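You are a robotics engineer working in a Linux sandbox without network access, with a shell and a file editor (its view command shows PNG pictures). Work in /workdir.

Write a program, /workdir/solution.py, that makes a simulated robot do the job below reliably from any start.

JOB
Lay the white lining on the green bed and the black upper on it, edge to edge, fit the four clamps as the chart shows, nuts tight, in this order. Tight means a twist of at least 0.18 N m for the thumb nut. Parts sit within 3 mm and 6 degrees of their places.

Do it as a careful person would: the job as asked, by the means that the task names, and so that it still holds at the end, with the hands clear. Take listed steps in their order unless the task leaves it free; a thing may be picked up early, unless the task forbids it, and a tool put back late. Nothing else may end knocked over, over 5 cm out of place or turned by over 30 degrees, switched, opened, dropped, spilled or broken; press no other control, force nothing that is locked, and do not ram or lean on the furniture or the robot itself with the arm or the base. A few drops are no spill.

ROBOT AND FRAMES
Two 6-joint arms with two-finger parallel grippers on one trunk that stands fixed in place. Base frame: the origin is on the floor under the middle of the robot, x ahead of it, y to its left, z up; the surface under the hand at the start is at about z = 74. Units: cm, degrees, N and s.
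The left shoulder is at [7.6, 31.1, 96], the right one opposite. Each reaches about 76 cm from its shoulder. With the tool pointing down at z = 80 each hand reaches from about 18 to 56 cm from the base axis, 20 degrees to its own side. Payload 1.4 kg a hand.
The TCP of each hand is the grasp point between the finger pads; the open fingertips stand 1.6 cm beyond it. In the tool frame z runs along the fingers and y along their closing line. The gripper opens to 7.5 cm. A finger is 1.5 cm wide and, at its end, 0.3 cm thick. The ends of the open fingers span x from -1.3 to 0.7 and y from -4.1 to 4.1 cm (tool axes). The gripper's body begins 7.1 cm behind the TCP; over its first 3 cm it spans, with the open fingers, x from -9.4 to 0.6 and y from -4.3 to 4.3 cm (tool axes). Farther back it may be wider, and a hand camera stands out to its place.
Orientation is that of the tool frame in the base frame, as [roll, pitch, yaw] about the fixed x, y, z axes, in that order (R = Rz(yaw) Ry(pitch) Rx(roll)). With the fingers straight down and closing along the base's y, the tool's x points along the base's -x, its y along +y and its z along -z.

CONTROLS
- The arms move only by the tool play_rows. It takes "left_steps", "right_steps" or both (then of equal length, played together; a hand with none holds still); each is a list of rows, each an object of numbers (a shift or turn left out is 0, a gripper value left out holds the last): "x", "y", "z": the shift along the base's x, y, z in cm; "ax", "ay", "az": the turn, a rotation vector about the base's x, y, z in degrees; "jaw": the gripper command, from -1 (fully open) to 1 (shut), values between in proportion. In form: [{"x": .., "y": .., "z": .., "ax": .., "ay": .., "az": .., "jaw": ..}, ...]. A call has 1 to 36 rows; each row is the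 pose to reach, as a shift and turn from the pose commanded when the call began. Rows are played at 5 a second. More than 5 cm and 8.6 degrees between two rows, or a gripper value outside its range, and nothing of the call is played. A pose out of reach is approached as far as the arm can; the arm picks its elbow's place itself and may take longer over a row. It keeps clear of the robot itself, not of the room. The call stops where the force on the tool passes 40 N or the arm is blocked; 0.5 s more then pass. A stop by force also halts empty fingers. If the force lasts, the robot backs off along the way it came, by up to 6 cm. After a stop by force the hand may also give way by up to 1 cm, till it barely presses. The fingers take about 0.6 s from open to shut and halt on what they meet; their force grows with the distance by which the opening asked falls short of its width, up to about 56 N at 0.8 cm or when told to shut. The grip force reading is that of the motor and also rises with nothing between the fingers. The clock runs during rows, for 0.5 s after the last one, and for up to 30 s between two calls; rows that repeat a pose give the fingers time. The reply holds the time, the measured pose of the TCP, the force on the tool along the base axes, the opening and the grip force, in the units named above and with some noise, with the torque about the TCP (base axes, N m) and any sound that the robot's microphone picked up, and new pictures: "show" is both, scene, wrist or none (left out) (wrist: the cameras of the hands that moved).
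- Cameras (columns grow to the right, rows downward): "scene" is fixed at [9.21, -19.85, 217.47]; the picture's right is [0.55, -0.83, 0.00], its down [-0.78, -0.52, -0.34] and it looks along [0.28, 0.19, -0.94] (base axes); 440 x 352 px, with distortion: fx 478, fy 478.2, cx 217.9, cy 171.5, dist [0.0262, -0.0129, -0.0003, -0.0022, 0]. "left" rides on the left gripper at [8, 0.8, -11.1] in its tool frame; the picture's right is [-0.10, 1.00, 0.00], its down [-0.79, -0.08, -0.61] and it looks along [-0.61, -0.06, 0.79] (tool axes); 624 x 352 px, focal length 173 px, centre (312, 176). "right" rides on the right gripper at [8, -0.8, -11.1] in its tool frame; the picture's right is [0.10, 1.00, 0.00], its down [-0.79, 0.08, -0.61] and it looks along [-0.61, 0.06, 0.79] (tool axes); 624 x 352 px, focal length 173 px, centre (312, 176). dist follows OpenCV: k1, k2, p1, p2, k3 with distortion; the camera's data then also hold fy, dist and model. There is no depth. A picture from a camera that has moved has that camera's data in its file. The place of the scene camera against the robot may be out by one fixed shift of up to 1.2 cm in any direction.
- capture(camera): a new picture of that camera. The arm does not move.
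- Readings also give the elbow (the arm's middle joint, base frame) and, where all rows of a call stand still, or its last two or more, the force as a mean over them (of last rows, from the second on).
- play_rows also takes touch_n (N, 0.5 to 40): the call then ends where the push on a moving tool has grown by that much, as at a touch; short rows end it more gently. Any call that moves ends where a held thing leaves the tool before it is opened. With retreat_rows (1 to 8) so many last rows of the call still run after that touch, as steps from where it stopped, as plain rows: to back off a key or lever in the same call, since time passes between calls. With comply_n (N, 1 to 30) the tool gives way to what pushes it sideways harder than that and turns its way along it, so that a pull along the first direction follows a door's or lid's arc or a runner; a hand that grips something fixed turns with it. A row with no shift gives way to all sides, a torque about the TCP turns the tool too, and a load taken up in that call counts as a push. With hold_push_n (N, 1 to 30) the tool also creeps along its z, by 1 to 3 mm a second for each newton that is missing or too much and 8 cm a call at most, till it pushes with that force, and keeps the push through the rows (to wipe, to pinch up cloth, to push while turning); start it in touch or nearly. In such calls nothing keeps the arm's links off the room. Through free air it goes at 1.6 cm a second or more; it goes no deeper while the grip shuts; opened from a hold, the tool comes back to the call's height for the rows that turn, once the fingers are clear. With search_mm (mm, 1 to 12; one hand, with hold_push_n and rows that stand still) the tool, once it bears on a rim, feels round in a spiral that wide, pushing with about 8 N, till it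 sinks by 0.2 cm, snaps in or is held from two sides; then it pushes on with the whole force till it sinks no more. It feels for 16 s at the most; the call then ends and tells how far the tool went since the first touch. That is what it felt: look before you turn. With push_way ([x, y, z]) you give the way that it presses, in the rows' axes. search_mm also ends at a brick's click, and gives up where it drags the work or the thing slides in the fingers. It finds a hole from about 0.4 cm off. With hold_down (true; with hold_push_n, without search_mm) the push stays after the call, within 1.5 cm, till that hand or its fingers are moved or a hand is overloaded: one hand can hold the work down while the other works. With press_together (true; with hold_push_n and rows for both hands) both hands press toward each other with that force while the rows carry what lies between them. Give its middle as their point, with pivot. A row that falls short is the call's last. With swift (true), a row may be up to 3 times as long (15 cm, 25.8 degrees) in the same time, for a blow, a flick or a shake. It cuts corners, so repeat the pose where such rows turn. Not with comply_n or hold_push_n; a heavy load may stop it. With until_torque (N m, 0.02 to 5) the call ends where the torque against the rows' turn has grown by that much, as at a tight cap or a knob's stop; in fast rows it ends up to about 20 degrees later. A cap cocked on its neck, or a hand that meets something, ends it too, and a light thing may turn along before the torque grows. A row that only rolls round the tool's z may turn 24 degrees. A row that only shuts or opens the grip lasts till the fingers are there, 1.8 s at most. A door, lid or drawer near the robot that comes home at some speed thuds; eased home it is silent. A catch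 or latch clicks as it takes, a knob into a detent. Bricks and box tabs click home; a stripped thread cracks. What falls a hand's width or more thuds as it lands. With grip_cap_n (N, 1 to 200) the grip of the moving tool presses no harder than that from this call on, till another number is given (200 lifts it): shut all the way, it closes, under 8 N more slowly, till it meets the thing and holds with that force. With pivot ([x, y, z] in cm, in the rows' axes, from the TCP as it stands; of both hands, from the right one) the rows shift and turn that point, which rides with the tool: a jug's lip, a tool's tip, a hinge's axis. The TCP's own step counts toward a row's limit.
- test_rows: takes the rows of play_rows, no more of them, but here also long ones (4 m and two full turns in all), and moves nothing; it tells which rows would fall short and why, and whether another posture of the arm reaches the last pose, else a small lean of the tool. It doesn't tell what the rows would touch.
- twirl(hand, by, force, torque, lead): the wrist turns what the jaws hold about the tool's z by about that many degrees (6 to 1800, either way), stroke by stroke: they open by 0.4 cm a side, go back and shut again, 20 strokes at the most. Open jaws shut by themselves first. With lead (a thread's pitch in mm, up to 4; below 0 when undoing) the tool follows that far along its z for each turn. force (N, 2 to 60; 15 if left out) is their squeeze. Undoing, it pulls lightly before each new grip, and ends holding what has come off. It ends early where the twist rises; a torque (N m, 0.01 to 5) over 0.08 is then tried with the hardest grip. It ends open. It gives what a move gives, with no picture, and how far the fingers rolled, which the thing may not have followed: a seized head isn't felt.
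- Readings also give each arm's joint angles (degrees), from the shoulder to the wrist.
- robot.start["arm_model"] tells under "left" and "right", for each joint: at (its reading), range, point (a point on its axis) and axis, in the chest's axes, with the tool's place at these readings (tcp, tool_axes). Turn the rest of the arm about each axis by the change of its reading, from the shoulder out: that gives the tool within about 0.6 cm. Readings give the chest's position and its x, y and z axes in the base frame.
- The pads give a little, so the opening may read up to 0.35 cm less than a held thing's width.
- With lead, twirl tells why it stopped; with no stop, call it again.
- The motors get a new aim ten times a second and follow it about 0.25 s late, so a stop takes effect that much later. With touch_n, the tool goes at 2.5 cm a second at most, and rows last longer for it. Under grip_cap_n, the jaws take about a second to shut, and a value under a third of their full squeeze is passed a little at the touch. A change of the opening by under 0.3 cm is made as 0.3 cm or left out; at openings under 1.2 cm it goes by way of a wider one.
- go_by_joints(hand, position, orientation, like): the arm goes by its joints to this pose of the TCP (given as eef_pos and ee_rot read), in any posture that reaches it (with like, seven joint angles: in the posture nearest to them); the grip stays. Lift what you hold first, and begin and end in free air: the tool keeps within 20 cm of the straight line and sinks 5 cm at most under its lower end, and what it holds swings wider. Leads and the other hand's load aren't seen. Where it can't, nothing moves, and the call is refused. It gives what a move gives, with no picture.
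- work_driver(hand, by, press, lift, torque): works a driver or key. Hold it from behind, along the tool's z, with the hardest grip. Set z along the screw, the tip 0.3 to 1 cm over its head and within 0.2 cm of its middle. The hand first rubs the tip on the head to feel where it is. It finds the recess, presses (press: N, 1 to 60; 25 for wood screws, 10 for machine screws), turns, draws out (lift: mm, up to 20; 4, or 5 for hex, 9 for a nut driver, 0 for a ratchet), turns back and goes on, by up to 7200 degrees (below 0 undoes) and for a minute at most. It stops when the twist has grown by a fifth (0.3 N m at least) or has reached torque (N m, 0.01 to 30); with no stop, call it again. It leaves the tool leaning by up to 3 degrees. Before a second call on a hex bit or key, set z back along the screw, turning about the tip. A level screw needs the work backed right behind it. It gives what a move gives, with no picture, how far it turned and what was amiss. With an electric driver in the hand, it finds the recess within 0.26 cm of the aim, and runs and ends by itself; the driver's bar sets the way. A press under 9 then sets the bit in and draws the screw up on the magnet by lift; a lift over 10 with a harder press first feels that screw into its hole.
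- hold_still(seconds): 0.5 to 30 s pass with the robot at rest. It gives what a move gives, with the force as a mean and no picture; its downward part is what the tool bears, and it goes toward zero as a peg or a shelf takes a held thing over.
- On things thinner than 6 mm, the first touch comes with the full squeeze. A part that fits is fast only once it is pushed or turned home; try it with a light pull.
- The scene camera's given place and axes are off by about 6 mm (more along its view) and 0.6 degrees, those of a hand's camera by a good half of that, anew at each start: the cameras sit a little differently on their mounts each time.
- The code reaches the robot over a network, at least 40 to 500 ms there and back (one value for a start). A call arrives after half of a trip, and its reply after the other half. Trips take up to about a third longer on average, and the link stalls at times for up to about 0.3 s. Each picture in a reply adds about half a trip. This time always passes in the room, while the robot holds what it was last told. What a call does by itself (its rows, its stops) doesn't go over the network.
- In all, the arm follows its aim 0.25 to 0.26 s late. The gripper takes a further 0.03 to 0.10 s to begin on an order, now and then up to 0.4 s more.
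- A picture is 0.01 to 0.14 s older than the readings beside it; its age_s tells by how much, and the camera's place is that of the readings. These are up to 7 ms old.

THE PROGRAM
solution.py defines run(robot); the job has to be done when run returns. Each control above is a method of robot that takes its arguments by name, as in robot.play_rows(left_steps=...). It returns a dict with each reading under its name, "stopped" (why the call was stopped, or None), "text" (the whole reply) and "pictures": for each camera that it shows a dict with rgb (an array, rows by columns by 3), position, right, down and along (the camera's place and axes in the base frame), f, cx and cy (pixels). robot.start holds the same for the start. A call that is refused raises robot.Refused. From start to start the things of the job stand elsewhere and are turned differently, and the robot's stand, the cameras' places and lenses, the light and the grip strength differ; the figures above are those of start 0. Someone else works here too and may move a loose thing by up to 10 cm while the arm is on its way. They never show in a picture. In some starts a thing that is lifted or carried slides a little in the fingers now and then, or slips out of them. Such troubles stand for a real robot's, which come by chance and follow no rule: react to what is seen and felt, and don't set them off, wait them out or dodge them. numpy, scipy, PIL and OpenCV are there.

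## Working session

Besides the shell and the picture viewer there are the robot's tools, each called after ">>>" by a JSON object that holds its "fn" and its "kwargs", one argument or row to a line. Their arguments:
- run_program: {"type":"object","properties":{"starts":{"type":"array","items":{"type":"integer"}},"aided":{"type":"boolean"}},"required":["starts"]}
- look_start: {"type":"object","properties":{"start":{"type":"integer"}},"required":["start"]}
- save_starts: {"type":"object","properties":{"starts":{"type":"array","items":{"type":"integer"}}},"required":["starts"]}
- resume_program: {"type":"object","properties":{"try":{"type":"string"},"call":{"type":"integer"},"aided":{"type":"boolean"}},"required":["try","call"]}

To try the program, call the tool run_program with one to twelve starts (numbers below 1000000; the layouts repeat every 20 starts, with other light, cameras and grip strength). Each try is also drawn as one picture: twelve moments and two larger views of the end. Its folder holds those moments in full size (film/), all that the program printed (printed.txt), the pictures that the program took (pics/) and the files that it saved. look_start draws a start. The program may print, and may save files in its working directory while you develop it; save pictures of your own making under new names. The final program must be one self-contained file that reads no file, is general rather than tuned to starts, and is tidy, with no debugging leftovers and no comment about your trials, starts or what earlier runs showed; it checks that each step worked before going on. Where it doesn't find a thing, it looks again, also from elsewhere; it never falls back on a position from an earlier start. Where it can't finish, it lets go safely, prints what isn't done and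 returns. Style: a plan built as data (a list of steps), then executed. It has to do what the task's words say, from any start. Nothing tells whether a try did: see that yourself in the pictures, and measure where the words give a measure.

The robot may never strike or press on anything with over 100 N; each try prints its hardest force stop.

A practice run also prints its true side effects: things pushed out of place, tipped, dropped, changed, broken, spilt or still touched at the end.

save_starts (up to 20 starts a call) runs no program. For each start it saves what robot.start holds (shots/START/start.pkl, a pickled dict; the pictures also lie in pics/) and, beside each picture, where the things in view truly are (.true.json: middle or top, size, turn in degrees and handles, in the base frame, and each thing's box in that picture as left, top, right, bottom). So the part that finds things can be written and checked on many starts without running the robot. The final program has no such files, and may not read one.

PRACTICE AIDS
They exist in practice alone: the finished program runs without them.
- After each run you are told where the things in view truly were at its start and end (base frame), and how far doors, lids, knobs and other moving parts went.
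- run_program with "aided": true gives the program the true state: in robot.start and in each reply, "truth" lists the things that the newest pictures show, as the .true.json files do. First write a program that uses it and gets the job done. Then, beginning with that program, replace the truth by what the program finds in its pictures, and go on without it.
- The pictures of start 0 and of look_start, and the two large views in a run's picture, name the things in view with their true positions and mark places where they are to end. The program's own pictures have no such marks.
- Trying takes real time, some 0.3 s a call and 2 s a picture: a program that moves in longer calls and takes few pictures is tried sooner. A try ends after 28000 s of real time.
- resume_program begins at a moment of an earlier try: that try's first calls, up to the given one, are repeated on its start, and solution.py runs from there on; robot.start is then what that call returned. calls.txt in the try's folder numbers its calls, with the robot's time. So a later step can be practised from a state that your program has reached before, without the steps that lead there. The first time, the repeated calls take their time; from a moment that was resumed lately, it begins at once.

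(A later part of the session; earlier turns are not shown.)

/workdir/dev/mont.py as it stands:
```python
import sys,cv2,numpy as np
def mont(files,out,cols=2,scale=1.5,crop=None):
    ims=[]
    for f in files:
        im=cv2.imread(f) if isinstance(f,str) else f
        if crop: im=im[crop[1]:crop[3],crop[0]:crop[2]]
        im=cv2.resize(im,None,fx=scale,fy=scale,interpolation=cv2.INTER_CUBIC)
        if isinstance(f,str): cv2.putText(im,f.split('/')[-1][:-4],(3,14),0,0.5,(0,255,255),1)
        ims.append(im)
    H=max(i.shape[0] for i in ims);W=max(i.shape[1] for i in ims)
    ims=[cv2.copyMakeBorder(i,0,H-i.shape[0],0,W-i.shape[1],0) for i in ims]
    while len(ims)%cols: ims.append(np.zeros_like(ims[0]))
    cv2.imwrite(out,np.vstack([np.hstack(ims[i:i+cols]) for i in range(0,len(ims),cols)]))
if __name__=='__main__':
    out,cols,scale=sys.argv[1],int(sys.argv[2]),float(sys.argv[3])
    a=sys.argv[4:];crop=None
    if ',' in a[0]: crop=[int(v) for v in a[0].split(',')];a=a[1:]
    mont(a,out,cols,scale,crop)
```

View /workdir/v/a.png

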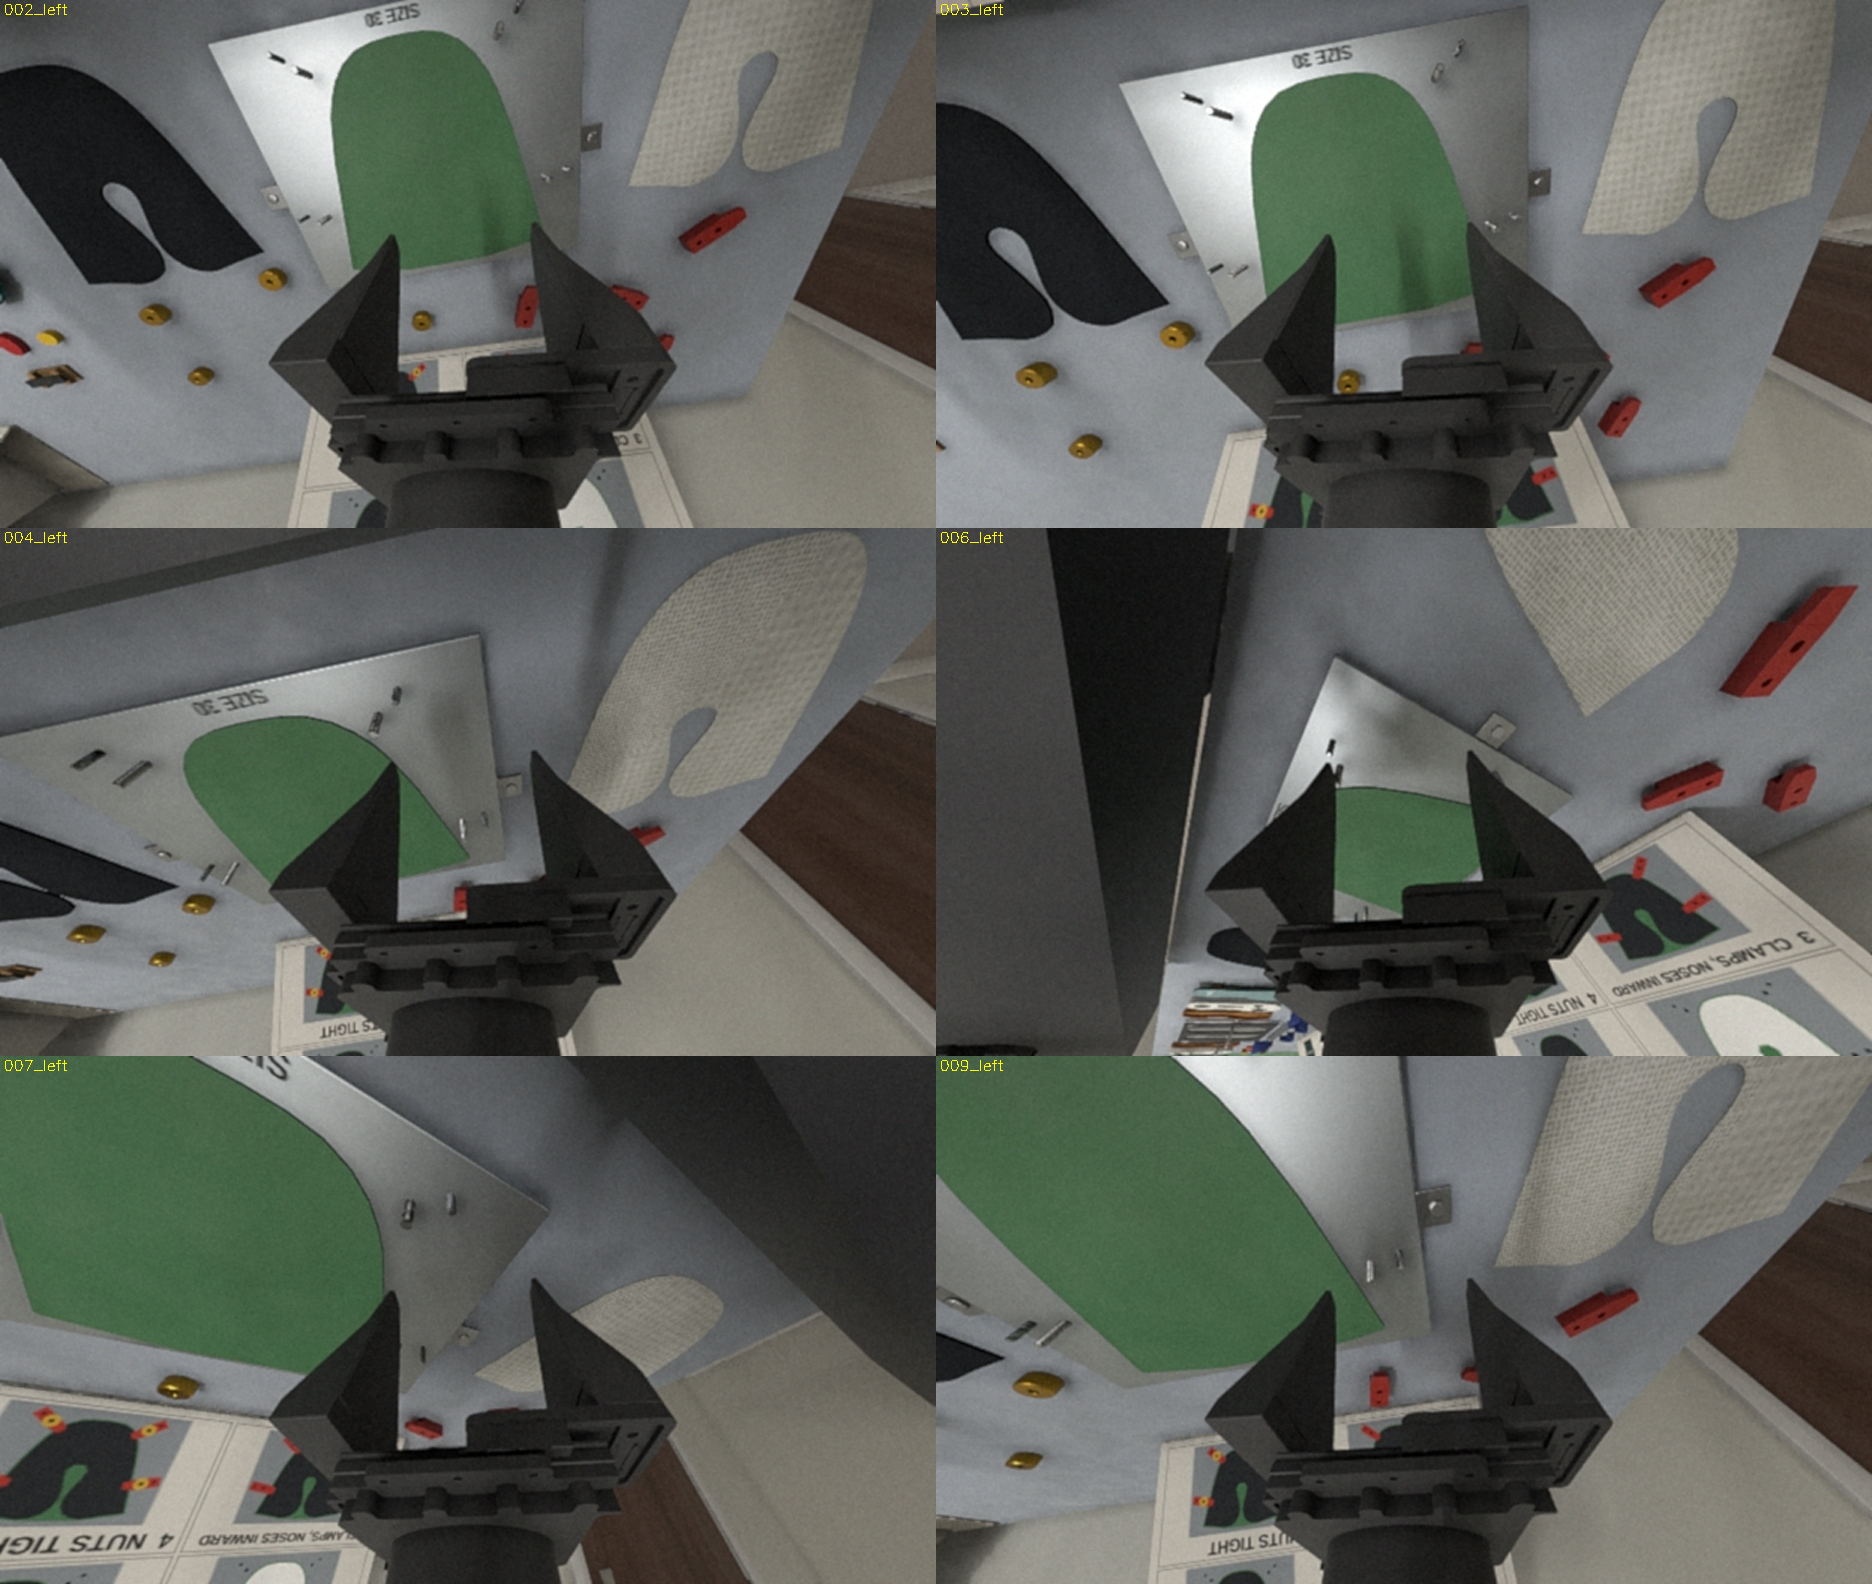

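View /workdir/v/b.png

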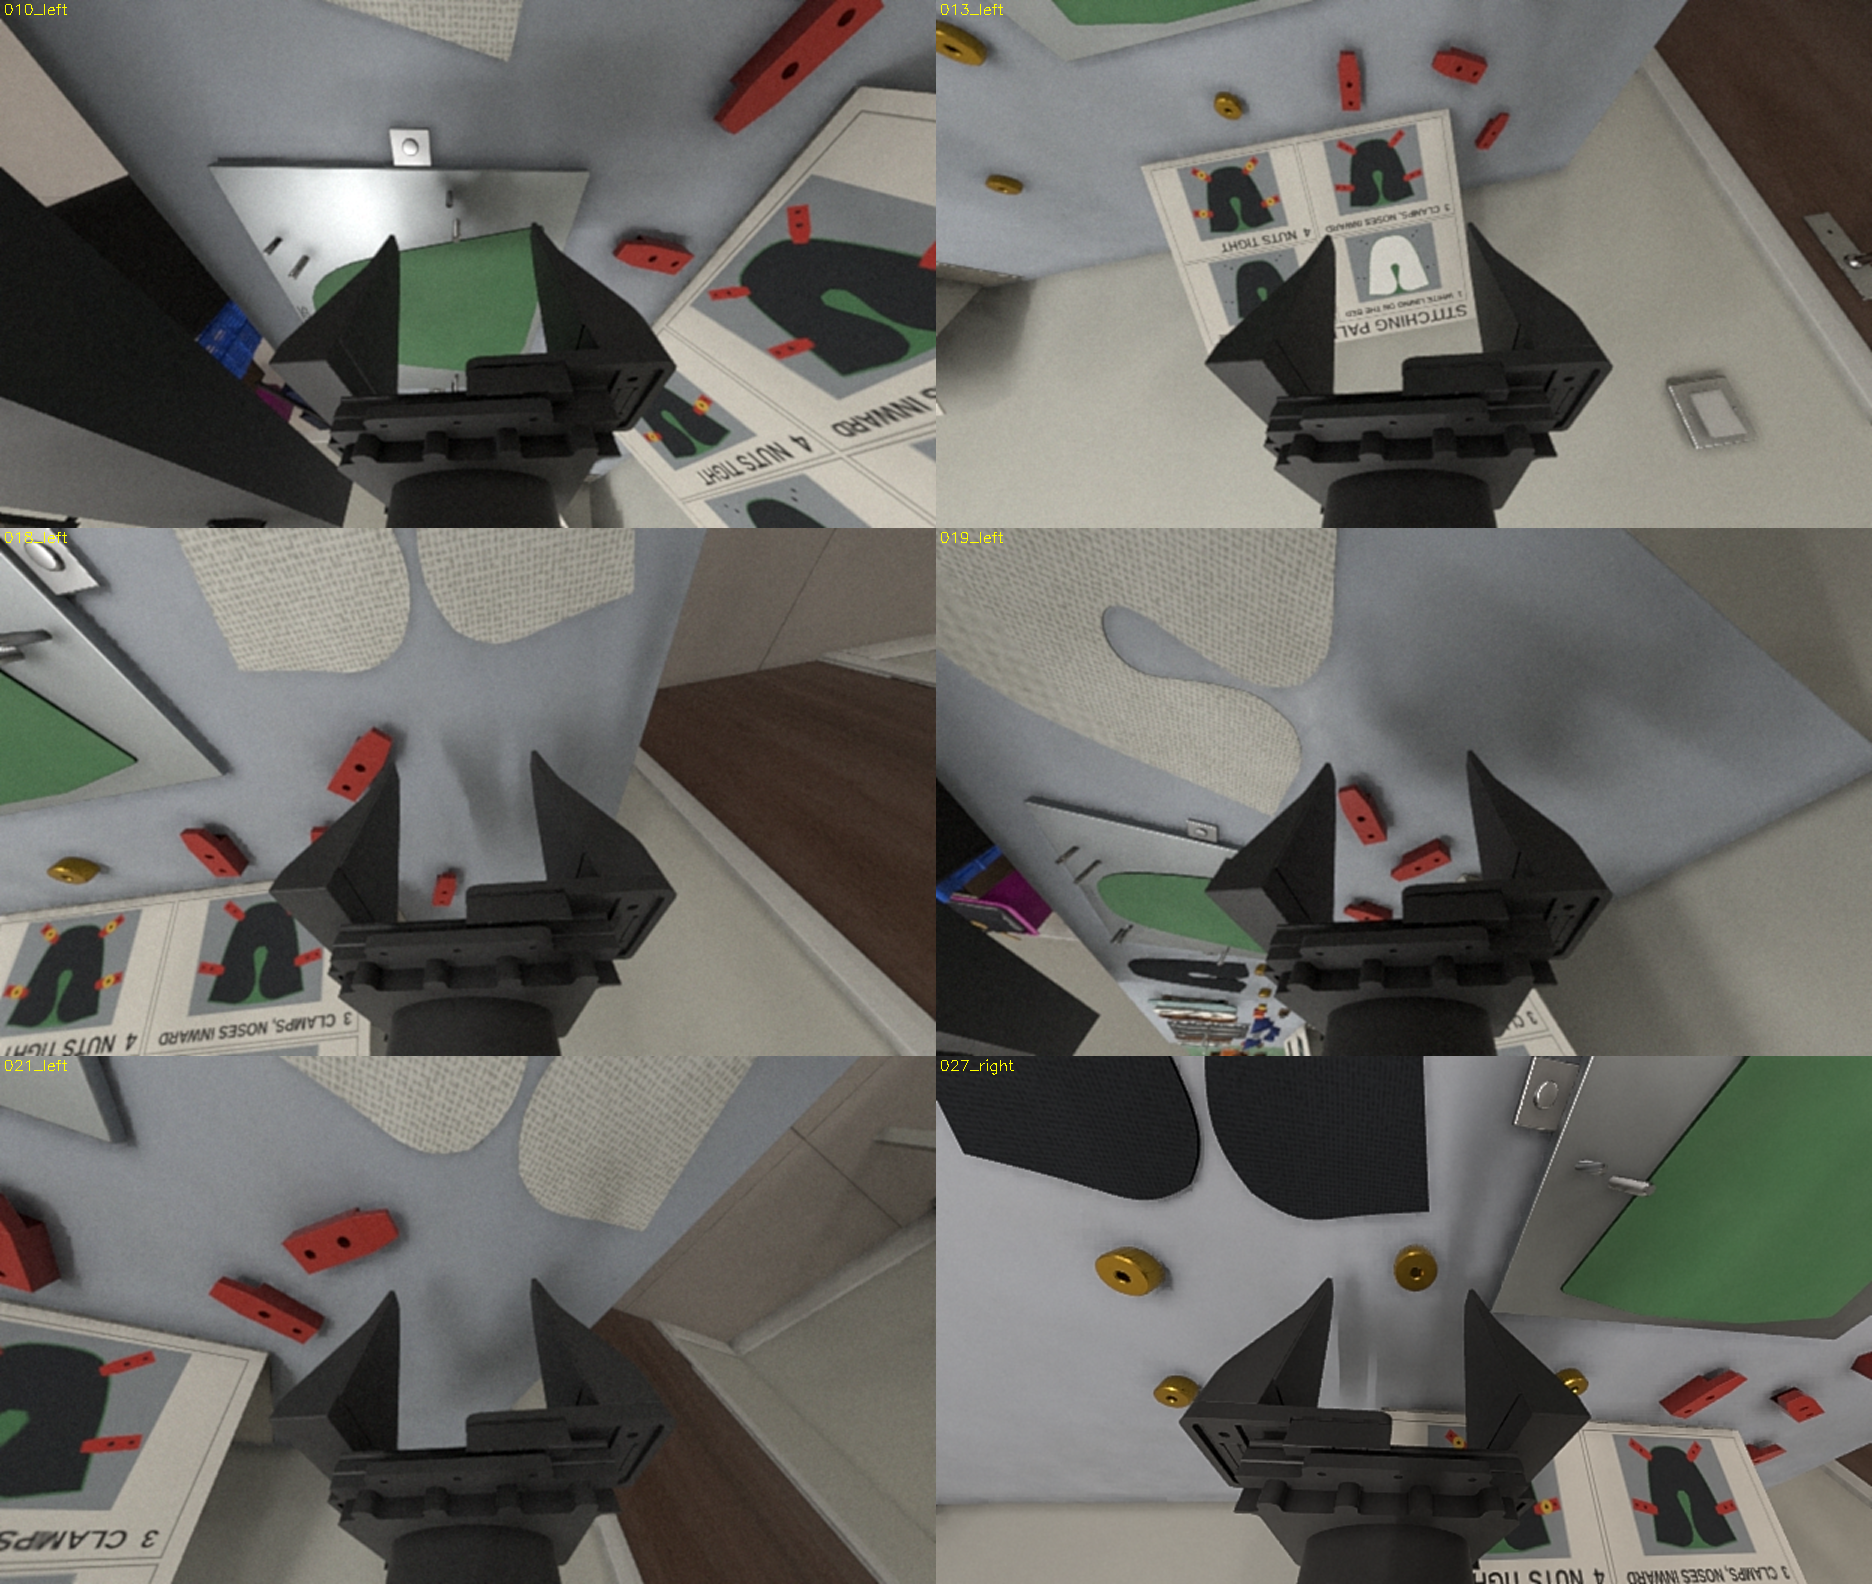

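```bash
cd /workdir; cat > dev/kin0.py <<'E'
import numpy as np
from scipy.spatial.transform import Rotation as Rot
J=[0,1,3,4,5,6]
class Chain:
    def __init__(s,start,hand):
        m=start['arm_model'][hand]
        C=np.array(start['chest axes']).T; c=np.array(start['chest position'])
        s.at=np.radians(np.array(m['at'])[J]); s.rng=np.radians(np.array(m['range'])[J])
        s.pt=np.array(m['point'])[J]@C.T+c
        s.ax=np.array(m['axis'])[J]@C.T; s.ax/=np.linalg.norm(s.ax,axis=1)[:,None]
        s.T0=np.eye(4); s.T0[:3,:3]=Rot.from_matrix(C@np.array(m['tool_axes']).T).as_matrix(); s.T0[:3,3]=C@np.array(m['tcp'])+c
    def fk(s,q,jac=False):
        T=np.eye(4);P=[];A=[]
        for i in range(6):
            P.append(T[:3,:3]@s.pt[i]+T[:3,3]);A.append(T[:3,:3]@s.ax[i])
            E=np.eye(4);E[:3,:3]=Rot.from_rotvec(s.ax[i]*(q[i]-s.at[i])).as_matrix();E[:3,3]=s.pt[i]-E[:3,:3]@s.pt[i]
            T=T@E
        T=T@s.T0
        if not jac: return T
        P=np.array(P);A=np.array(A)
        return T,np.vstack([np.cross(A,T[:3,3]-P).T,A.T])
    def ik(s,T,q):
        q=np.array(q,float)
        for _ in range(40):
            F,Jm=s.fk(q,True)
            e=np.r_[T[:3,3]-F[:3,3],Rot.from_matrix(T[:3,:3]@F[:3,:3].T).as_rotvec()]
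            W=np.diag([1,1,1,20,20,20.])
            d=np.linalg.solve((W@Jm).T@(W@Jm)+1e-2*np.eye(6),(W@Jm).T@(W@e))
            q+=d*min(1,0.3/max(1e-9,abs(d).max()))
            if abs(d).max()<1e-6:break
        return q
def pose(r,h):
    T=np.eye(4);T[:3,:3]=Rot.from_euler('xyz',r[h+'_ee_rot'],degrees=True).as_matrix();T[:3,3]=r[h+'_eef_pos'];return T
def campose(p):
    T=np.eye(4);T[:3,:3]=Rot.from_matrix(np.array([p['right'],p['down'],p['along']]).T).as_matrix();T[:3,3]=p['position'];return T
E
cat > /tmp/t.py <<'E'
import sys;sys.path.insert(0,'/workdir/dev')
from kin0 import *
import pickle
np.set_printoptions(precision=2,suppress=True,linewidth=200)
st=pickle.load(open('shots/1/start.pkl','rb'))
log=pickle.load(open('runs/003_start1/log.pkl','rb'))
ch={h:Chain(st,h) for h in ('left','right')}
for h,p,R,r in log:
    q=np.radians(np.array(r[h+'_joint angles'])[J]);F=ch[h].fk(q);T=pose(r,h)
    Tc=np.eye(4);Tc[:3,:3]=R;Tc[:3,3]=p
    print(h,np.degrees(q),F[:3,3]-T[:3,3],Rot.from_matrix(F[:3,:3]@T[:3,:3].T).as_rotvec(degrees=True),np.degrees(ch[h].ik(Tc,q)-q))
for s in range(20):
    st=pickle.load(open(f'shots/{s}/start.pkl','rb'))
    for h in ('left','right'):
        X=np.linalg.inv(pose(st,h))@campose(st['pictures'][h])
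        if s<6:print(s,h,X[:3,3],Rot.from_matrix(X[:3,:3]).as_euler('xyz',degrees=True), (Chain(st,h).T0-pose(st,h))[:3,3], Chain(st,h).pt[0],Chain(st,h).ax[0])
E
python3 /tmp/t.py
```

```text
left [39.  27.2 83.7 69.6 89.8 38.9] [-0.    0.01 -0.  ] [-0.04  0.01  0.01] [ 0.43  0.64 -0.28 -0.86  0.2   0.52]
left [37.6 50.  53.4 84.6 82.4 36.9] [-0.03 -0.03 -0.05] [0.06 0.05 0.01] [ -0.61  20.45 -34.38  22.14  -4.27  -1.61]
left [37.9 52.2 62.9 78.5 79.3 36.9] [ 0.04 -0.01 -0.07] [0.01 0.04 0.05] [ -0.35  16.4  -24.4   14.7   -4.22  -2.04]
left [ 42.1  14.5 128.3  32.8  94.2  41.7] [ 0.01 -0.06 -0.02] [-0.1   0.02 -0.05] [-1.39  8.07 -9.7   6.03 -4.2  -1.  ]
left [ 45.7  14.3 128.   31.5  89.9  -3.4] [ 0.01 -0.   -0.04] [ 0.06  0.09 -0.02] [  1.17  10.4  -12.65   8.45   0.1    0.26]
left [ 40.9  14.7 132.1  30.9  96.3  80.1] [ 0.01 -0.   -0.05] [ 0.    0.01 -0.1 ] [-3.05  6.38 -5.23  1.16 -6.3  -2.25]
left [ 30.8  27.1 110.6  35.6  93.9  30.9] [ 0.03 -0.03 -0.03] [-0.01 -0.05 -0.06] [ -0.64  10.43 -13.66   9.93  -3.9   -0.74]
left [ 35.   28.  109.9  36.2  85.3 -44.1] [ 0.04 -0.05  0.  ] [-0.09 -0.07  0.02] [  3.34   8.46 -11.1    8.54   4.7    2.43]
left [30.6 20.1 98.8 55.8 92.8 29.8] [ 0.02 -0.04 -0.02] [-0.01  0.01 -0.05] [ -0.44   9.47 -13.39   9.22  -2.8    0.36]
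left [ 32.5  14.5  87.8  47.3 108.3  27.8] [0.04 0.   0.03] [-0.04 -0.13  0.11] [  0.02   9.22 -14.83  10.05  -2.71   1.1 ]
left [ 39.4  34.9  52.8  69.9 107.   36. ] [ 0.03 -0.   -0.01] [-0.04 -0.05  0.06] [ -0.7   20.07 -34.38  20.84  -4.65   0.96]
left [ 5.7 17.8 99.5 56.1 91.   5.9] [ 0.04 -0.02 -0.03] [ 0.01 -0.07  0.05] [  1.7    9.41 -10.53   7.72  -1.     1.49]
left [-2.3 37.7 96.  39.8 90.  -2. ] [ 0.03  0.02 -0.07] [0.03 0.   0.1 ] [  2.28  10.05 -14.89  11.34  -0.     1.98]
left [  0.3  37.8  97.1  41.1  84.7 -55.9] [ 0.04 -0.02 -0.  ] [ 0.01 -0.06  0.01] [ 4.65  6.16 -9.01  6.85  5.3   3.85]
left [-4.1 38.1 96.1 39.7 92.6 28.3] [0.06 0.   0.02] [-0.1  -0.06  0.07] [  0.94   8.31 -12.5   10.3   -2.6    1.54]
left [-4.5 27.3 88.3 78.4 91.  -3.5] [ 0.05 -0.   -0.03] [ 0.03 -0.07 -0.01] [  3.04   8.63 -10.71   8.07  -0.5    2.12]
right [-3.3 35.5 78.  85.9 91.4 -3.4] [ 0.   -0.   -0.02] [ 0.   -0.05  0.  ] [ 0.46  0.54 -0.58  0.61 -0.42  0.73]
right [10.7 40.8 91.6 47.  89.6 10.5] [-0.02 -0.06 -0.03] [ 0.01 -0.01 -0.  ] [ 0.54  0.54  1.24 -1.18  0.4   0.74]
right [10.8 42.6 92.6 44.4 89.6 10.6] [-0.03 -0.03 -0.01] [ 0.07 -0.01 -0.  ] [ 0.44  0.48  1.06 -1.15  0.4   0.64]
right [10.7 34.2 80.8 66.3 89.7 10.6] [-0.02 -0.07 -0.04] [-0.04  0.14 -0.1 ] [ 0.54 -1.39 -0.41  0.5   0.3   0.64]
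0 left [  8.09   0.87 -11.13] [-37.8   -0.16  95.56] [0.02 0.   0.  ] [ 6.   30.   91.92] [ 0.  0. -1.]
0 right [  8.12  -0.74 -11.02] [-37.75  -0.15  84.36] [ 0.01  0.   -0.01] [  6.02 -30.    91.92] [0. 0. 1.]
1 left [  7.98   0.71 -11.14] [-37.63   0.11  95.54] [ 0.03  0.   -0.02] [ 6.01 29.98 91.89] [ 0.  0. -1.]
1 right [  7.96  -0.87 -11.02] [-37.67   0.18  84.4 ] [ 0.02 -0.02 -0.03] [  6.01 -30.02  91.89] [0. 0. 1.]
2 left [  8.13   0.82 -11.14] [-37.72  -0.08  95.67] [-0.01  0.03  0.  ] [ 5.99 30.02 91.92] [ 0.  0. -1.]
2 right [  8.14  -0.78 -11.01] [-37.73  -0.08  84.5 ] [-0.01  0.02  0.01] [  5.99 -29.98  91.92] [0. 0. 1.]
3 left [  8.06   0.71 -11.12] [-37.81  -0.14  95.58] [ 0.01 -0.03 -0.02] [ 6.   29.99 91.9 ] [ 0.  0. -1.]
3 right [  8.04  -0.87 -11.04] [-37.8   -0.07  84.45] [-0.01  0.   -0.02] [  6.   -30.01  91.9 ] [0. 0. 1.]
4 left [  8.14   0.79 -11.13] [-37.75   0.06  95.62] [ 0.   -0.01  0.  ] [ 6.   29.99 91.91] [ 0.  0. -1.]
4 right [  8.12  -0.8  -11.09] [-37.73   0.08  84.45] [-0.01 -0.01  0.02] [  6.   -30.01  91.91] [0. 0. 1.]
5 left [  7.99   0.77 -11.11] [-37.8    0.03  95.62] [-0.02  0.    0.  ] [ 5.99 30.   91.92] [ 0.  0. -1.]
5 right [  7.96  -0.79 -11.03] [-37.79  -0.02  84.38] [-0.  0.  0.] [  5.99 -30.    91.92] [0. 0. 1.]
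```

```bash
cd /workdir; cat > dev/lib0.py <<'E'
import numpy as np, pickle
from kin0 import *
np.set_printoptions(precision=2,suppress=True,linewidth=200)
def down(yaw=0,pitch=0,roll=0):
    return (Rot.from_euler('z',yaw,degrees=True)*Rot.from_euler('y',pitch,degrees=True)*Rot.from_euler('x',roll,degrees=True)*Rot.from_euler('xyz',[180,0,180],degrees=True)).as_matrix()
def TT(p,R):
    T=np.eye(4);T[:3,:3]=R;T[:3,3]=p;return T
class Bot:
    def __init__(s,robot,start=None):
        s.r=robot; s.last=robot.start; s.log=[]
        st=start or robot.start
        s.ch={h:Chain(st,h) for h in ('left','right')}
        s.cmd={h:pose(robot.start,h) for h in ('left','right')}
        s.log.append(dict(tag='start',r=robot.start,cmd=dict(s.cmd)))
    def q(s,h):
        q=np.radians(np.array(s.last[h+'_joint angles'])[J]); return s.ch[h].ik(pose(s.last,h),q)
    def ok(s,h,T,m=3):
        c=s.ch[h];q=c.ik(T,s.q(h))
        return np.linalg.norm(c.fk(q)[:3,3]-T[:3,3])<0.01 and (q>c.rng[:,0]+np.radians(m)).all() and (q<c.rng[:,1]-np.radians(m)).all()
    def rows(s,h,T,step=3,hold=2,jaw=None,n=None):
        C=s.cmd[h];d=T[:3,3]-C[:3,3];rv=Rot.from_matrix(T[:3,:3]@C[:3,:3].T).as_rotvec(degrees=True)
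        n=n or int(max(1,np.ceil(max(np.linalg.norm(d)/step,np.linalg.norm(rv)/7))))
        out=[]
        for i in list(range(1,n+1))+[n]*hold:
            f=i/n;r=dict(x=d[0]*f,y=d[1]*f,z=d[2]*f,ax=rv[0]*f,ay=rv[1]*f,az=rv[2]*f)
            if jaw is not None:r['jaw']=jaw
            out.append({k:float(v) for k,v in r.items()})
        return out
    def move(s,h,T,tag='',step=3,hold=2,jaw=None,n=None,quiet=False,**kw):
        r=s.r.play_rows(**{h+'_steps':s.rows(h,T,step,hold,jaw,n)},**kw)
        s.cmd[h]=T.copy(); s.note(r,tag,h,quiet); return r
    def note(s,r,tag,h,quiet=False):
        s.last=r; s.log.append(dict(tag=tag,h=h,r=r,cmd=dict(s.cmd)))
        extra=[l for l in r['text'].split('\n') if not l.startswith(('left_','right_','time_s','chest','left joints','right joints','pictures'))]
        if not quiet: print(len(s.log)-1,tag,h,'cmd',s.cmd[h][:3,3],'got',r[h+'_eef_pos'],r[h+'_ee_rot'],'F',r.get(h+'_mean force',r[h+'_contact_force']),'gap',r[h+'_finger_gap'],r[h+'_grip_force'],r['stopped'],r['time_s'],extra)
    def save(s,name='log.pkl'): pickle.dump(s.log,open(name,'wb'))
E
cat > solution.py <<'E'
import sys; sys.path.insert(0,'/workdir/dev')
from lib0 import *
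def run(robot):
    b=Bot(robot)
    for h,sg in (('left',1),('right',-1)):
        home=TT([30,sg*40,95],down())
        b.move(h,home)
    for h,sg in (('left',1),('right',-1)):
        views=[(34,31,96,0,0,0),(33,31,88,0,10,0),(36,14,97,0,0,0),(33,0,96,0,0,0),(33,0,89,0,5,0),(33,0,84,0,12,0),(30,6,92,-60,0,0),(30,4,88,-80,0,0),(30,4,84,-80,0,0),
               (25,4,81,-50,0,0),(28,9,80.5,0,0,0),(30,9,80.5,30,0,0),(38,10,80.5,0,0,0),(36,6,80.5,-80,0,0),(42,6,83,0,0,0),(42,6,92,0,0,0),(34,16,92,50,0,0)]
        for x,y,z,yaw,pi,ro in views:
            T=TT([x,sg*y-0.5,z],down(sg*yaw,pi,ro))
            if not b.ok(h,T): print('skip',x,y,z,yaw);continue
            b.move(h,T,'view',show='wrist')
        # joint steps
        b.move(h,TT([30,sg*15,85],down()),'j0')
        q0=b.ch[h].ik(b.cmd[h],b.q(h))
        for d in [3,0,-0.3,-0.5,-0.7,-1.0,-1.5,-1.2,-0.8,-0.4,0,0.4,0.8,1.2,1.3,1.4,1.5]:
            q=q0+np.radians(d)*np.array([1,-1,1,1,1,1])
            b.move(h,b.ch[h].fk(q),'js',quiet=True,hold=1)
            print(d,np.degrees(q-b.q(h))*np.array([1,-1,1,1,1,1]),np.degrees(b.q(h)-q0)*np.array([1,-1,1,1,1,1]))
        r=robot.hold_still(seconds=10);b.note(r,'still',h);print(np.degrees(q-b.q(h)))
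        for jaw in (-0.5,0,0.4,0.8,1,-1):
            b.move(h,b.cmd[h],'jaw',jaw=jaw,show='wrist')
        b.move(h,TT([30,sg*40,95],down()))
    b.save()
E
```

```text
(no output)
```

>>> {"fn": "run_program", "kwargs": {
  "starts": [1],
  "aided": true
}}

```text
start 1: the program ran to its end; ended at 181 s after 88 calls; force stops 0; side effects: none; picture: runs/004_start1/film.png
truly, at the start (base frame, cm): junior lining middle [30.2, 31.0, 74.1], its own corners [[38.5, 20.1, 74.1], [38.5, 41.9, 74.1], [20.4, 35.8, 74.1], [20.4, 26.2, 74.1]], 100% lying open; junior upper middle [30.2, -32.0, 74.2], its own corners [[38.5, -42.9, 74.2], [38.5, -21.1, 74.2], [20.4, -27.2, 74.2], [20.4, -36.8, 74.2]], 100% lying open; finger clamp middle [63.4, 26.4, 74.8], turned -21.0 degrees; finger clamp middle [52.5, 20.3, 74.8], turned 63.0 degrees; finger clamp middle [51.6, 8.0, 74.8], turned -14.0 degrees; finger clamp middle [45.0, 29.9, 74.8], turned -57.0 degrees; thumb nut middle [41.8, -21.5, 74.7], turned 72.0 degrees; thumb nut middle [51.4, -5.9, 74.7], turned -49.0 degrees; thumb nut middle [43.7, -37.9, 74.7], turned 90.0 degrees; thumb nut middle [54.7, -39.3, 74.7], turned -81.0 degrees; left insole middle [29.3, -53.7, 75.2], turned -90.0 degrees; left midsole middle [29.3, -63.5, 74.7], turned -90.0 degrees; side pad middle [44.5, -53.5, 74.4], turned -90.0 degrees; ball pad middle [44.5, -59.0, 74.4], turned -90.0 degrees; heel cushion middle [44.5, -65.0, 74.4], turned -90.0 degrees; shank middle [50.7, -59.0, 75.2], turned 0.0 degrees
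truly, at the end (base frame, cm): junior lining middle [30.2, 31.0, 74.1], its own corners [[38.5, 20.1, 74.1], [38.5, 41.9, 74.1], [20.4, 35.8, 74.1], [20.4, 26.2, 74.1]], 100% lying open; junior upper middle [30.2, -32.0, 74.2], its own corners [[38.5, -42.9, 74.2], [38.5, -21.1, 74.2], [20.4, -27.2, 74.2], [20.4, -36.8, 74.2]], 100% lying open; finger clamp middle [63.4, 26.4, 74.8], turned -21.0 degrees; finger clamp middle [52.5, 20.3, 74.8], turned 63.0 degrees; finger clamp middle [51.6, 8.0, 74.8], turned -14.0 degrees; finger clamp middle [45.0, 29.9, 74.8], turned -57.0 degrees; thumb nut middle [41.8, -21.5, 74.7], turned 72.0 degrees; thumb nut middle [51.4, -5.9, 74.7], turned -49.0 degrees; thumb nut middle [43.7, -37.9, 74.7], turned 90.0 degrees; thumb nut middle [54.7, -39.3, 74.7], turned -81.0 degrees; left insole middle [29.3, -53.7, 75.2], turned -90.0 degrees; side pad middle [44.5, -53.5, 74.4], turned -90.0 degrees; left midsole middle [29.3, -63.5, 74.7], turned -90.0 degrees; ball pad middle [44.5, -59.0, 74.4], turned -90.0 degrees; shank middle [50.7, -59.0, 75.2], turned 0.0 degrees; shank rest middle [50.7, -59.0, 74.5], turned -90.0 degrees
 85.] got [30.2, -14.94, 85.45] [179.6, 0.6, 179.3] F [0.85, -0.5, 2.43] gap 7.5 0.0 None 137.4 []
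3 [0.24 0.91 0.27 0.59 0.39 0.31] [2.76 2.09 2.73 2.41 2.61 2.69]
0 [-0.41 -0.78 -0.81 -0.29 -0.17 -0.31] [0.41 0.78 0.81 0.29 0.17 0.31]
-0.3 [-0.59 -0.68 -0.69 -0.53 -0.52 -0.59] [0.29 0.38 0.39 0.23 0.22 0.29]
-0.5 [-0.33 -0.58 -0.45 -0.63 -0.28 -0.43] [-0.17  0.08 -0.05  0.13 -0.22 -0.07]
-0.7 [-0.35 -0.47 -0.41 -0.62 -0.43 -0.45] [-0.35 -0.23 -0.29 -0.08 -0.27 -0.25]
-1.0 [-0.05 -0.42 -0.36 -0.83 -0.33 -0.36] [-0.95 -0.58 -0.64 -0.17 -0.67 -0.64]
-1.5 [-0.28 -0.73 -0.69 -0.46 -0.47 -0.19] [-1.22 -0.77 -0.81 -1.04 -1.03 -1.31]
-1.2 [-0.09 -0.49 -0.44 -0.09 -0.22  0.11] [-1.11 -0.71 -0.76 -1.11 -0.98 -1.31]
-0.8 [ 0.18 -0.01 -0.03  0.24  0.14  0.48] [-0.98 -0.79 -0.77 -1.04 -0.94 -1.28]
-0.4 [0.44 0.36 0.09 0.28 0.4  0.23] [-0.84 -0.76 -0.49 -0.68 -0.8  -0.63]
0 [ 0.45  0.58 -0.17  0.63  0.63  0.44] [-0.45 -0.58  0.17 -0.63 -0.63 -0.44]
0.4 [0.42 0.67 0.12 0.6  0.59 0.52] [-0.02 -0.27  0.28 -0.2  -0.19 -0.12]
0.8 [0.43 0.8  0.3  0.27 0.56 0.63] [ 0.37 -0.    0.5   0.53  0.24  0.17]
1.2 [0.3  0.93 0.49 0.54 0.43 0.6 ] [0.9  0.27 0.71 0.66 0.77 0.6 ]
1.3 [0.4  0.83 0.47 0.6  0.62 0.7 ] [0.9  0.47 0.83 0.7  0.68 0.6 ]
1.4 [0.51 0.79 0.49 0.65 0.72 0.81] [0.89 0.61 0.91 0.75 0.68 0.59]
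1.5 [0.52 0.54 0.23 0.76 0.82 0.82] [0.98 0.96 1.27 0.74 0.68 0.68]
81 still right cmd [ 28.69 -15.27  85.26] got [28.94, -15.2, 85.03] [-178.8, -0.6, -179.7] F [3.83, 1.53, -0.74] gap 7.5 0.1 None 167.9 []
[ 0.47 -0.44  0.01  0.83  0.73  0.76]
82 jaw right cmd [ 28.69 -15.27  85.26] got [28.95, -15.23, 85.02] [-178.4, -0.5, 179.9] F [4.71, 1.98, -0.73] gap 5.6 0.0 None 169.5 []
83 jaw right cmd [ 28.69 -15.27  85.26] got [28.79, -15.32, 85.03] [-178.2, -0.8, 179.9] F [0.54, -0.55, -1.14] gap 3.81 0.0 None 171.2 []
84 jaw right cmd [ 28.69 -15.27  85.26] got [28.78, -15.3, 85.04] [-178.2, -0.8, 179.9] F [1.1, -0.33, -1.34] gap 2.3 0.0 None 172.8 []
85 jaw right cmd [ 28.69 -15.27  85.26] got [28.81, -15.34, 85.04] [-178.2, -0.8, 179.9] F [0.82, 0.13, -0.67] gap 0.81 0.1 None 174.5 []
86 jaw right cmd [ 28.69 -15.27  85.26] got [28.79, -15.32, 85.04] [-178.1, -0.8, 179.9] F [1.05, -0.4, -0.75] gap 0.0 43.8 None 176.3 []
87 jaw right cmd [ 28.69 -15.27  85.26] got [28.81, -15.34, 85.04] [-178.0, -0.7, 179.9] F [1.36, 0.18, -0.7] gap 7.5 0.1 None 178.2 []
88  right cmd [ 30. -40.  95.] got [30.14, -40.12, 95.13] [-179.5, 0.4, 179.7] F [-5.47, 2.33, -2.67] gap 7.5 0.1 None 181.3 []
```

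```bash
cd /workdir; d=$(ls -d runs/*|tail -1); echo $d; grep -v view $d/printed.txt | cut -c1-170 | head -36
```

```text
runs/004_start1
1  left cmd [30. 40. 95.] got [29.66, 40.05, 95.38] [179.6, -0.5, -179.6] F [-3.89, -1.63, -0.79] gap 7.5 0.1 None 3.1 []
2  right cmd [ 30. -40.  95.] got [29.91, -40.18, 95.47] [180.0, 0.7, -180.0] F [0.85, -1.56, 2.7] gap 7.5 0.1 None 5.0 []
20 j0 left cmd [30. 15. 85.] got [30.13, 14.89, 85.44] [180.0, 0.1, -179.6] F [-1.17, 0.9, 2.46] gap 7.5 0.0 None 49.1 []
3 [0.41 0.81 0.63 0.25 0.54 0.68] [2.59 2.19 2.37 2.75 2.46 2.32]
0 [-0.21 -0.41 -0.39 -0.48 -0.44 -0.21] [0.21 0.41 0.39 0.48 0.44 0.21]
-0.3 [-0.23 -0.4  -0.28 -0.7  -0.61 -0.43] [-0.07  0.1  -0.02  0.4   0.31  0.13]
-0.5 [-0.21 -0.47 -0.31 -0.71 -0.59 -0.51] [-0.29 -0.03 -0.19  0.21  0.09  0.01]
-0.7 [-0.24 -0.63 -0.5  -0.74 -0.52 -0.34] [-0.46 -0.07 -0.2   0.04 -0.18 -0.36]
-1.0 [-0.24 -0.51 -0.34 -0.99 -0.64 -0.44] [-0.76 -0.49 -0.66 -0.01 -0.36 -0.56]
-1.5 [-0.04 -0.66 -0.32 -0.82 -0.34 -0.15] [-1.46 -0.84 -1.18 -0.68 -1.16 -1.35]
-1.2 [ 0.19 -0.35  0.03 -0.59 -0.13  0.08] [-1.39 -0.85 -1.23 -0.61 -1.07 -1.28]
-0.8 [ 0.39  0.12  0.4  -0.18  0.32  0.39] [-1.19 -0.92 -1.2  -0.62 -1.12 -1.19]
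-0.4 [ 0.49  0.5   0.68 -0.    0.54  0.58] [-0.89 -0.9  -1.08 -0.4  -0.94 -0.98]
0 [0.34 0.86 0.53 0.11 0.67 0.64] [-0.34 -0.86 -0.53 -0.11 -0.67 -0.64]
0.4 [0.31 0.77 0.42 0.31 0.63 0.41] [ 0.09 -0.37 -0.02  0.09 -0.23 -0.01]
0.8 [0.29 0.74 0.28 0.54 0.51 0.49] [0.51 0.06 0.52 0.26 0.29 0.31]
1.2 [0.2  0.75 0.3  0.64 0.38 0.6 ] [1.   0.45 0.9  0.56 0.82 0.6 ]
1.3 [0.28 0.81 0.3  0.44 0.45 0.48] [1.02 0.49 1.   0.86 0.85 0.82]
1.4 [0.37 0.9  0.38 0.54 0.55 0.57] [1.03 0.5  1.02 0.86 0.85 0.83]
1.5 [0.23 0.8  0.2  0.57 0.4  0.53] [1.27 0.7  1.3  0.93 1.1  0.97]
38 still left cmd [28.69 15.27 85.26] got [28.83, 15.19, 84.97] [178.3, -0.7, 179.7] F [4.12, -1.43, -1.0] gap 7.5 0.0 None 79.9 []
[ 0.15 -0.61  0.05  0.62  0.35  0.44]
39 jaw left cmd [28.69 15.27 85.26] got [28.69, 15.27, 84.99] [178.1, -1.1, 179.8] F [1.79, -0.52, -1.55] gap 5.6 0.0 None 81.5 []
40 jaw left cmd [28.69 15.27 85.26] got [28.7, 15.27, 84.99] [178.2, -1.0, 179.8] F [3.33, -1.54, -0.76] gap 3.81 0.1 None 83.1 []
41 jaw left cmd [28.69 15.27 85.26] got [28.7, 15.27, 84.99] [178.2, -1.0, 179.8] F [3.25, -1.4, -0.99] gap 2.3 0.0 None 84.8 []
42 jaw left cmd [28.69 15.27 85.26] got [28.7, 15.27, 84.99] [178.2, -1.0, 179.8] F [2.91, -1.33, -0.68] gap 0.81 0.0 None 86.5 []
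43 jaw left cmd [28.69 15.27 85.26] got [28.69, 15.27, 84.99] [178.1, -1.0, 179.8] F [3.21, -1.06, -0.87] gap 0.0 43.8 None 88.2 []
44 jaw left cmd [28.69 15.27 85.26] got [28.68, 15.27, 84.99] [178.1, -1.0, 179.8] F [3.09, -1.47, -0.7] gap 7.5 0.1 None 90.3 []
45  left cmd [30. 40. 95.] got [30.14, 40.31, 94.78] [179.5, 0.3, -180.0] F [-4.0, -1.99, -2.39] gap 7.5 0.0 None 93.4 []
63 j0 right cmd [ 30. -15.  85.] got [30.2, -14.94, 85.45] [179.6, 0.6, 179.3] F [0.85, -0.5, 2.43] gap 7.5 0.0 None 137.4 []
3 [0.24 0.91 0.27 0.59 0.39 0.31] [2.76 2.09 2.73 2.41 2.61 2.69]
0 [-0.41 -0.78 -0.81 -0.29 -0.17 -0.31] [0.41 0.78 0.81 0.29 0.17 0.31]
-0.3 [-0.59 -0.68 -0.69 -0.53 -0.52 -0.59] [0.29 0.38 0.39 0.23 0.22 0.29]
-0.5 [-0.33 -0.58 -0.45 -0.63 -0.28 -0.43] [-0.17  0.08 -0.05  0.13 -0.22 -0.07]
-0.7 [-0.35 -0.47 -0.41 -0.62 -0.43 -0.45] [-0.35 -0.23 -0.29 -0.08 -0.27 -0.25]
-1.0 [-0.05 -0.42 -0.36 -0.83 -0.33 -0.36] [-0.95 -0.58 -0.64 -0.17 -0.67 -0.64]
```

```bash
cd /workdir; python3 - <<'E'
import pickle,cv2,numpy as np,sys
sys.path.insert(0,'dev')
from mont import mont
log=pickle.load(open('runs/004_start1/log.pkl','rb'))
ims=[]
for i,e in enumerate(log):
    if e['tag']=='view' and e['h']=='right':
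        im=e['r']['pictures']['right']['rgb'][:,:,::-1].copy();cv2.putText(im,str(i),(5,30),0,1,(0,255,255),2);ims.append(im)
mont(ims,'v/a.png',4,0.7)
E
```

```text
(no output)
```

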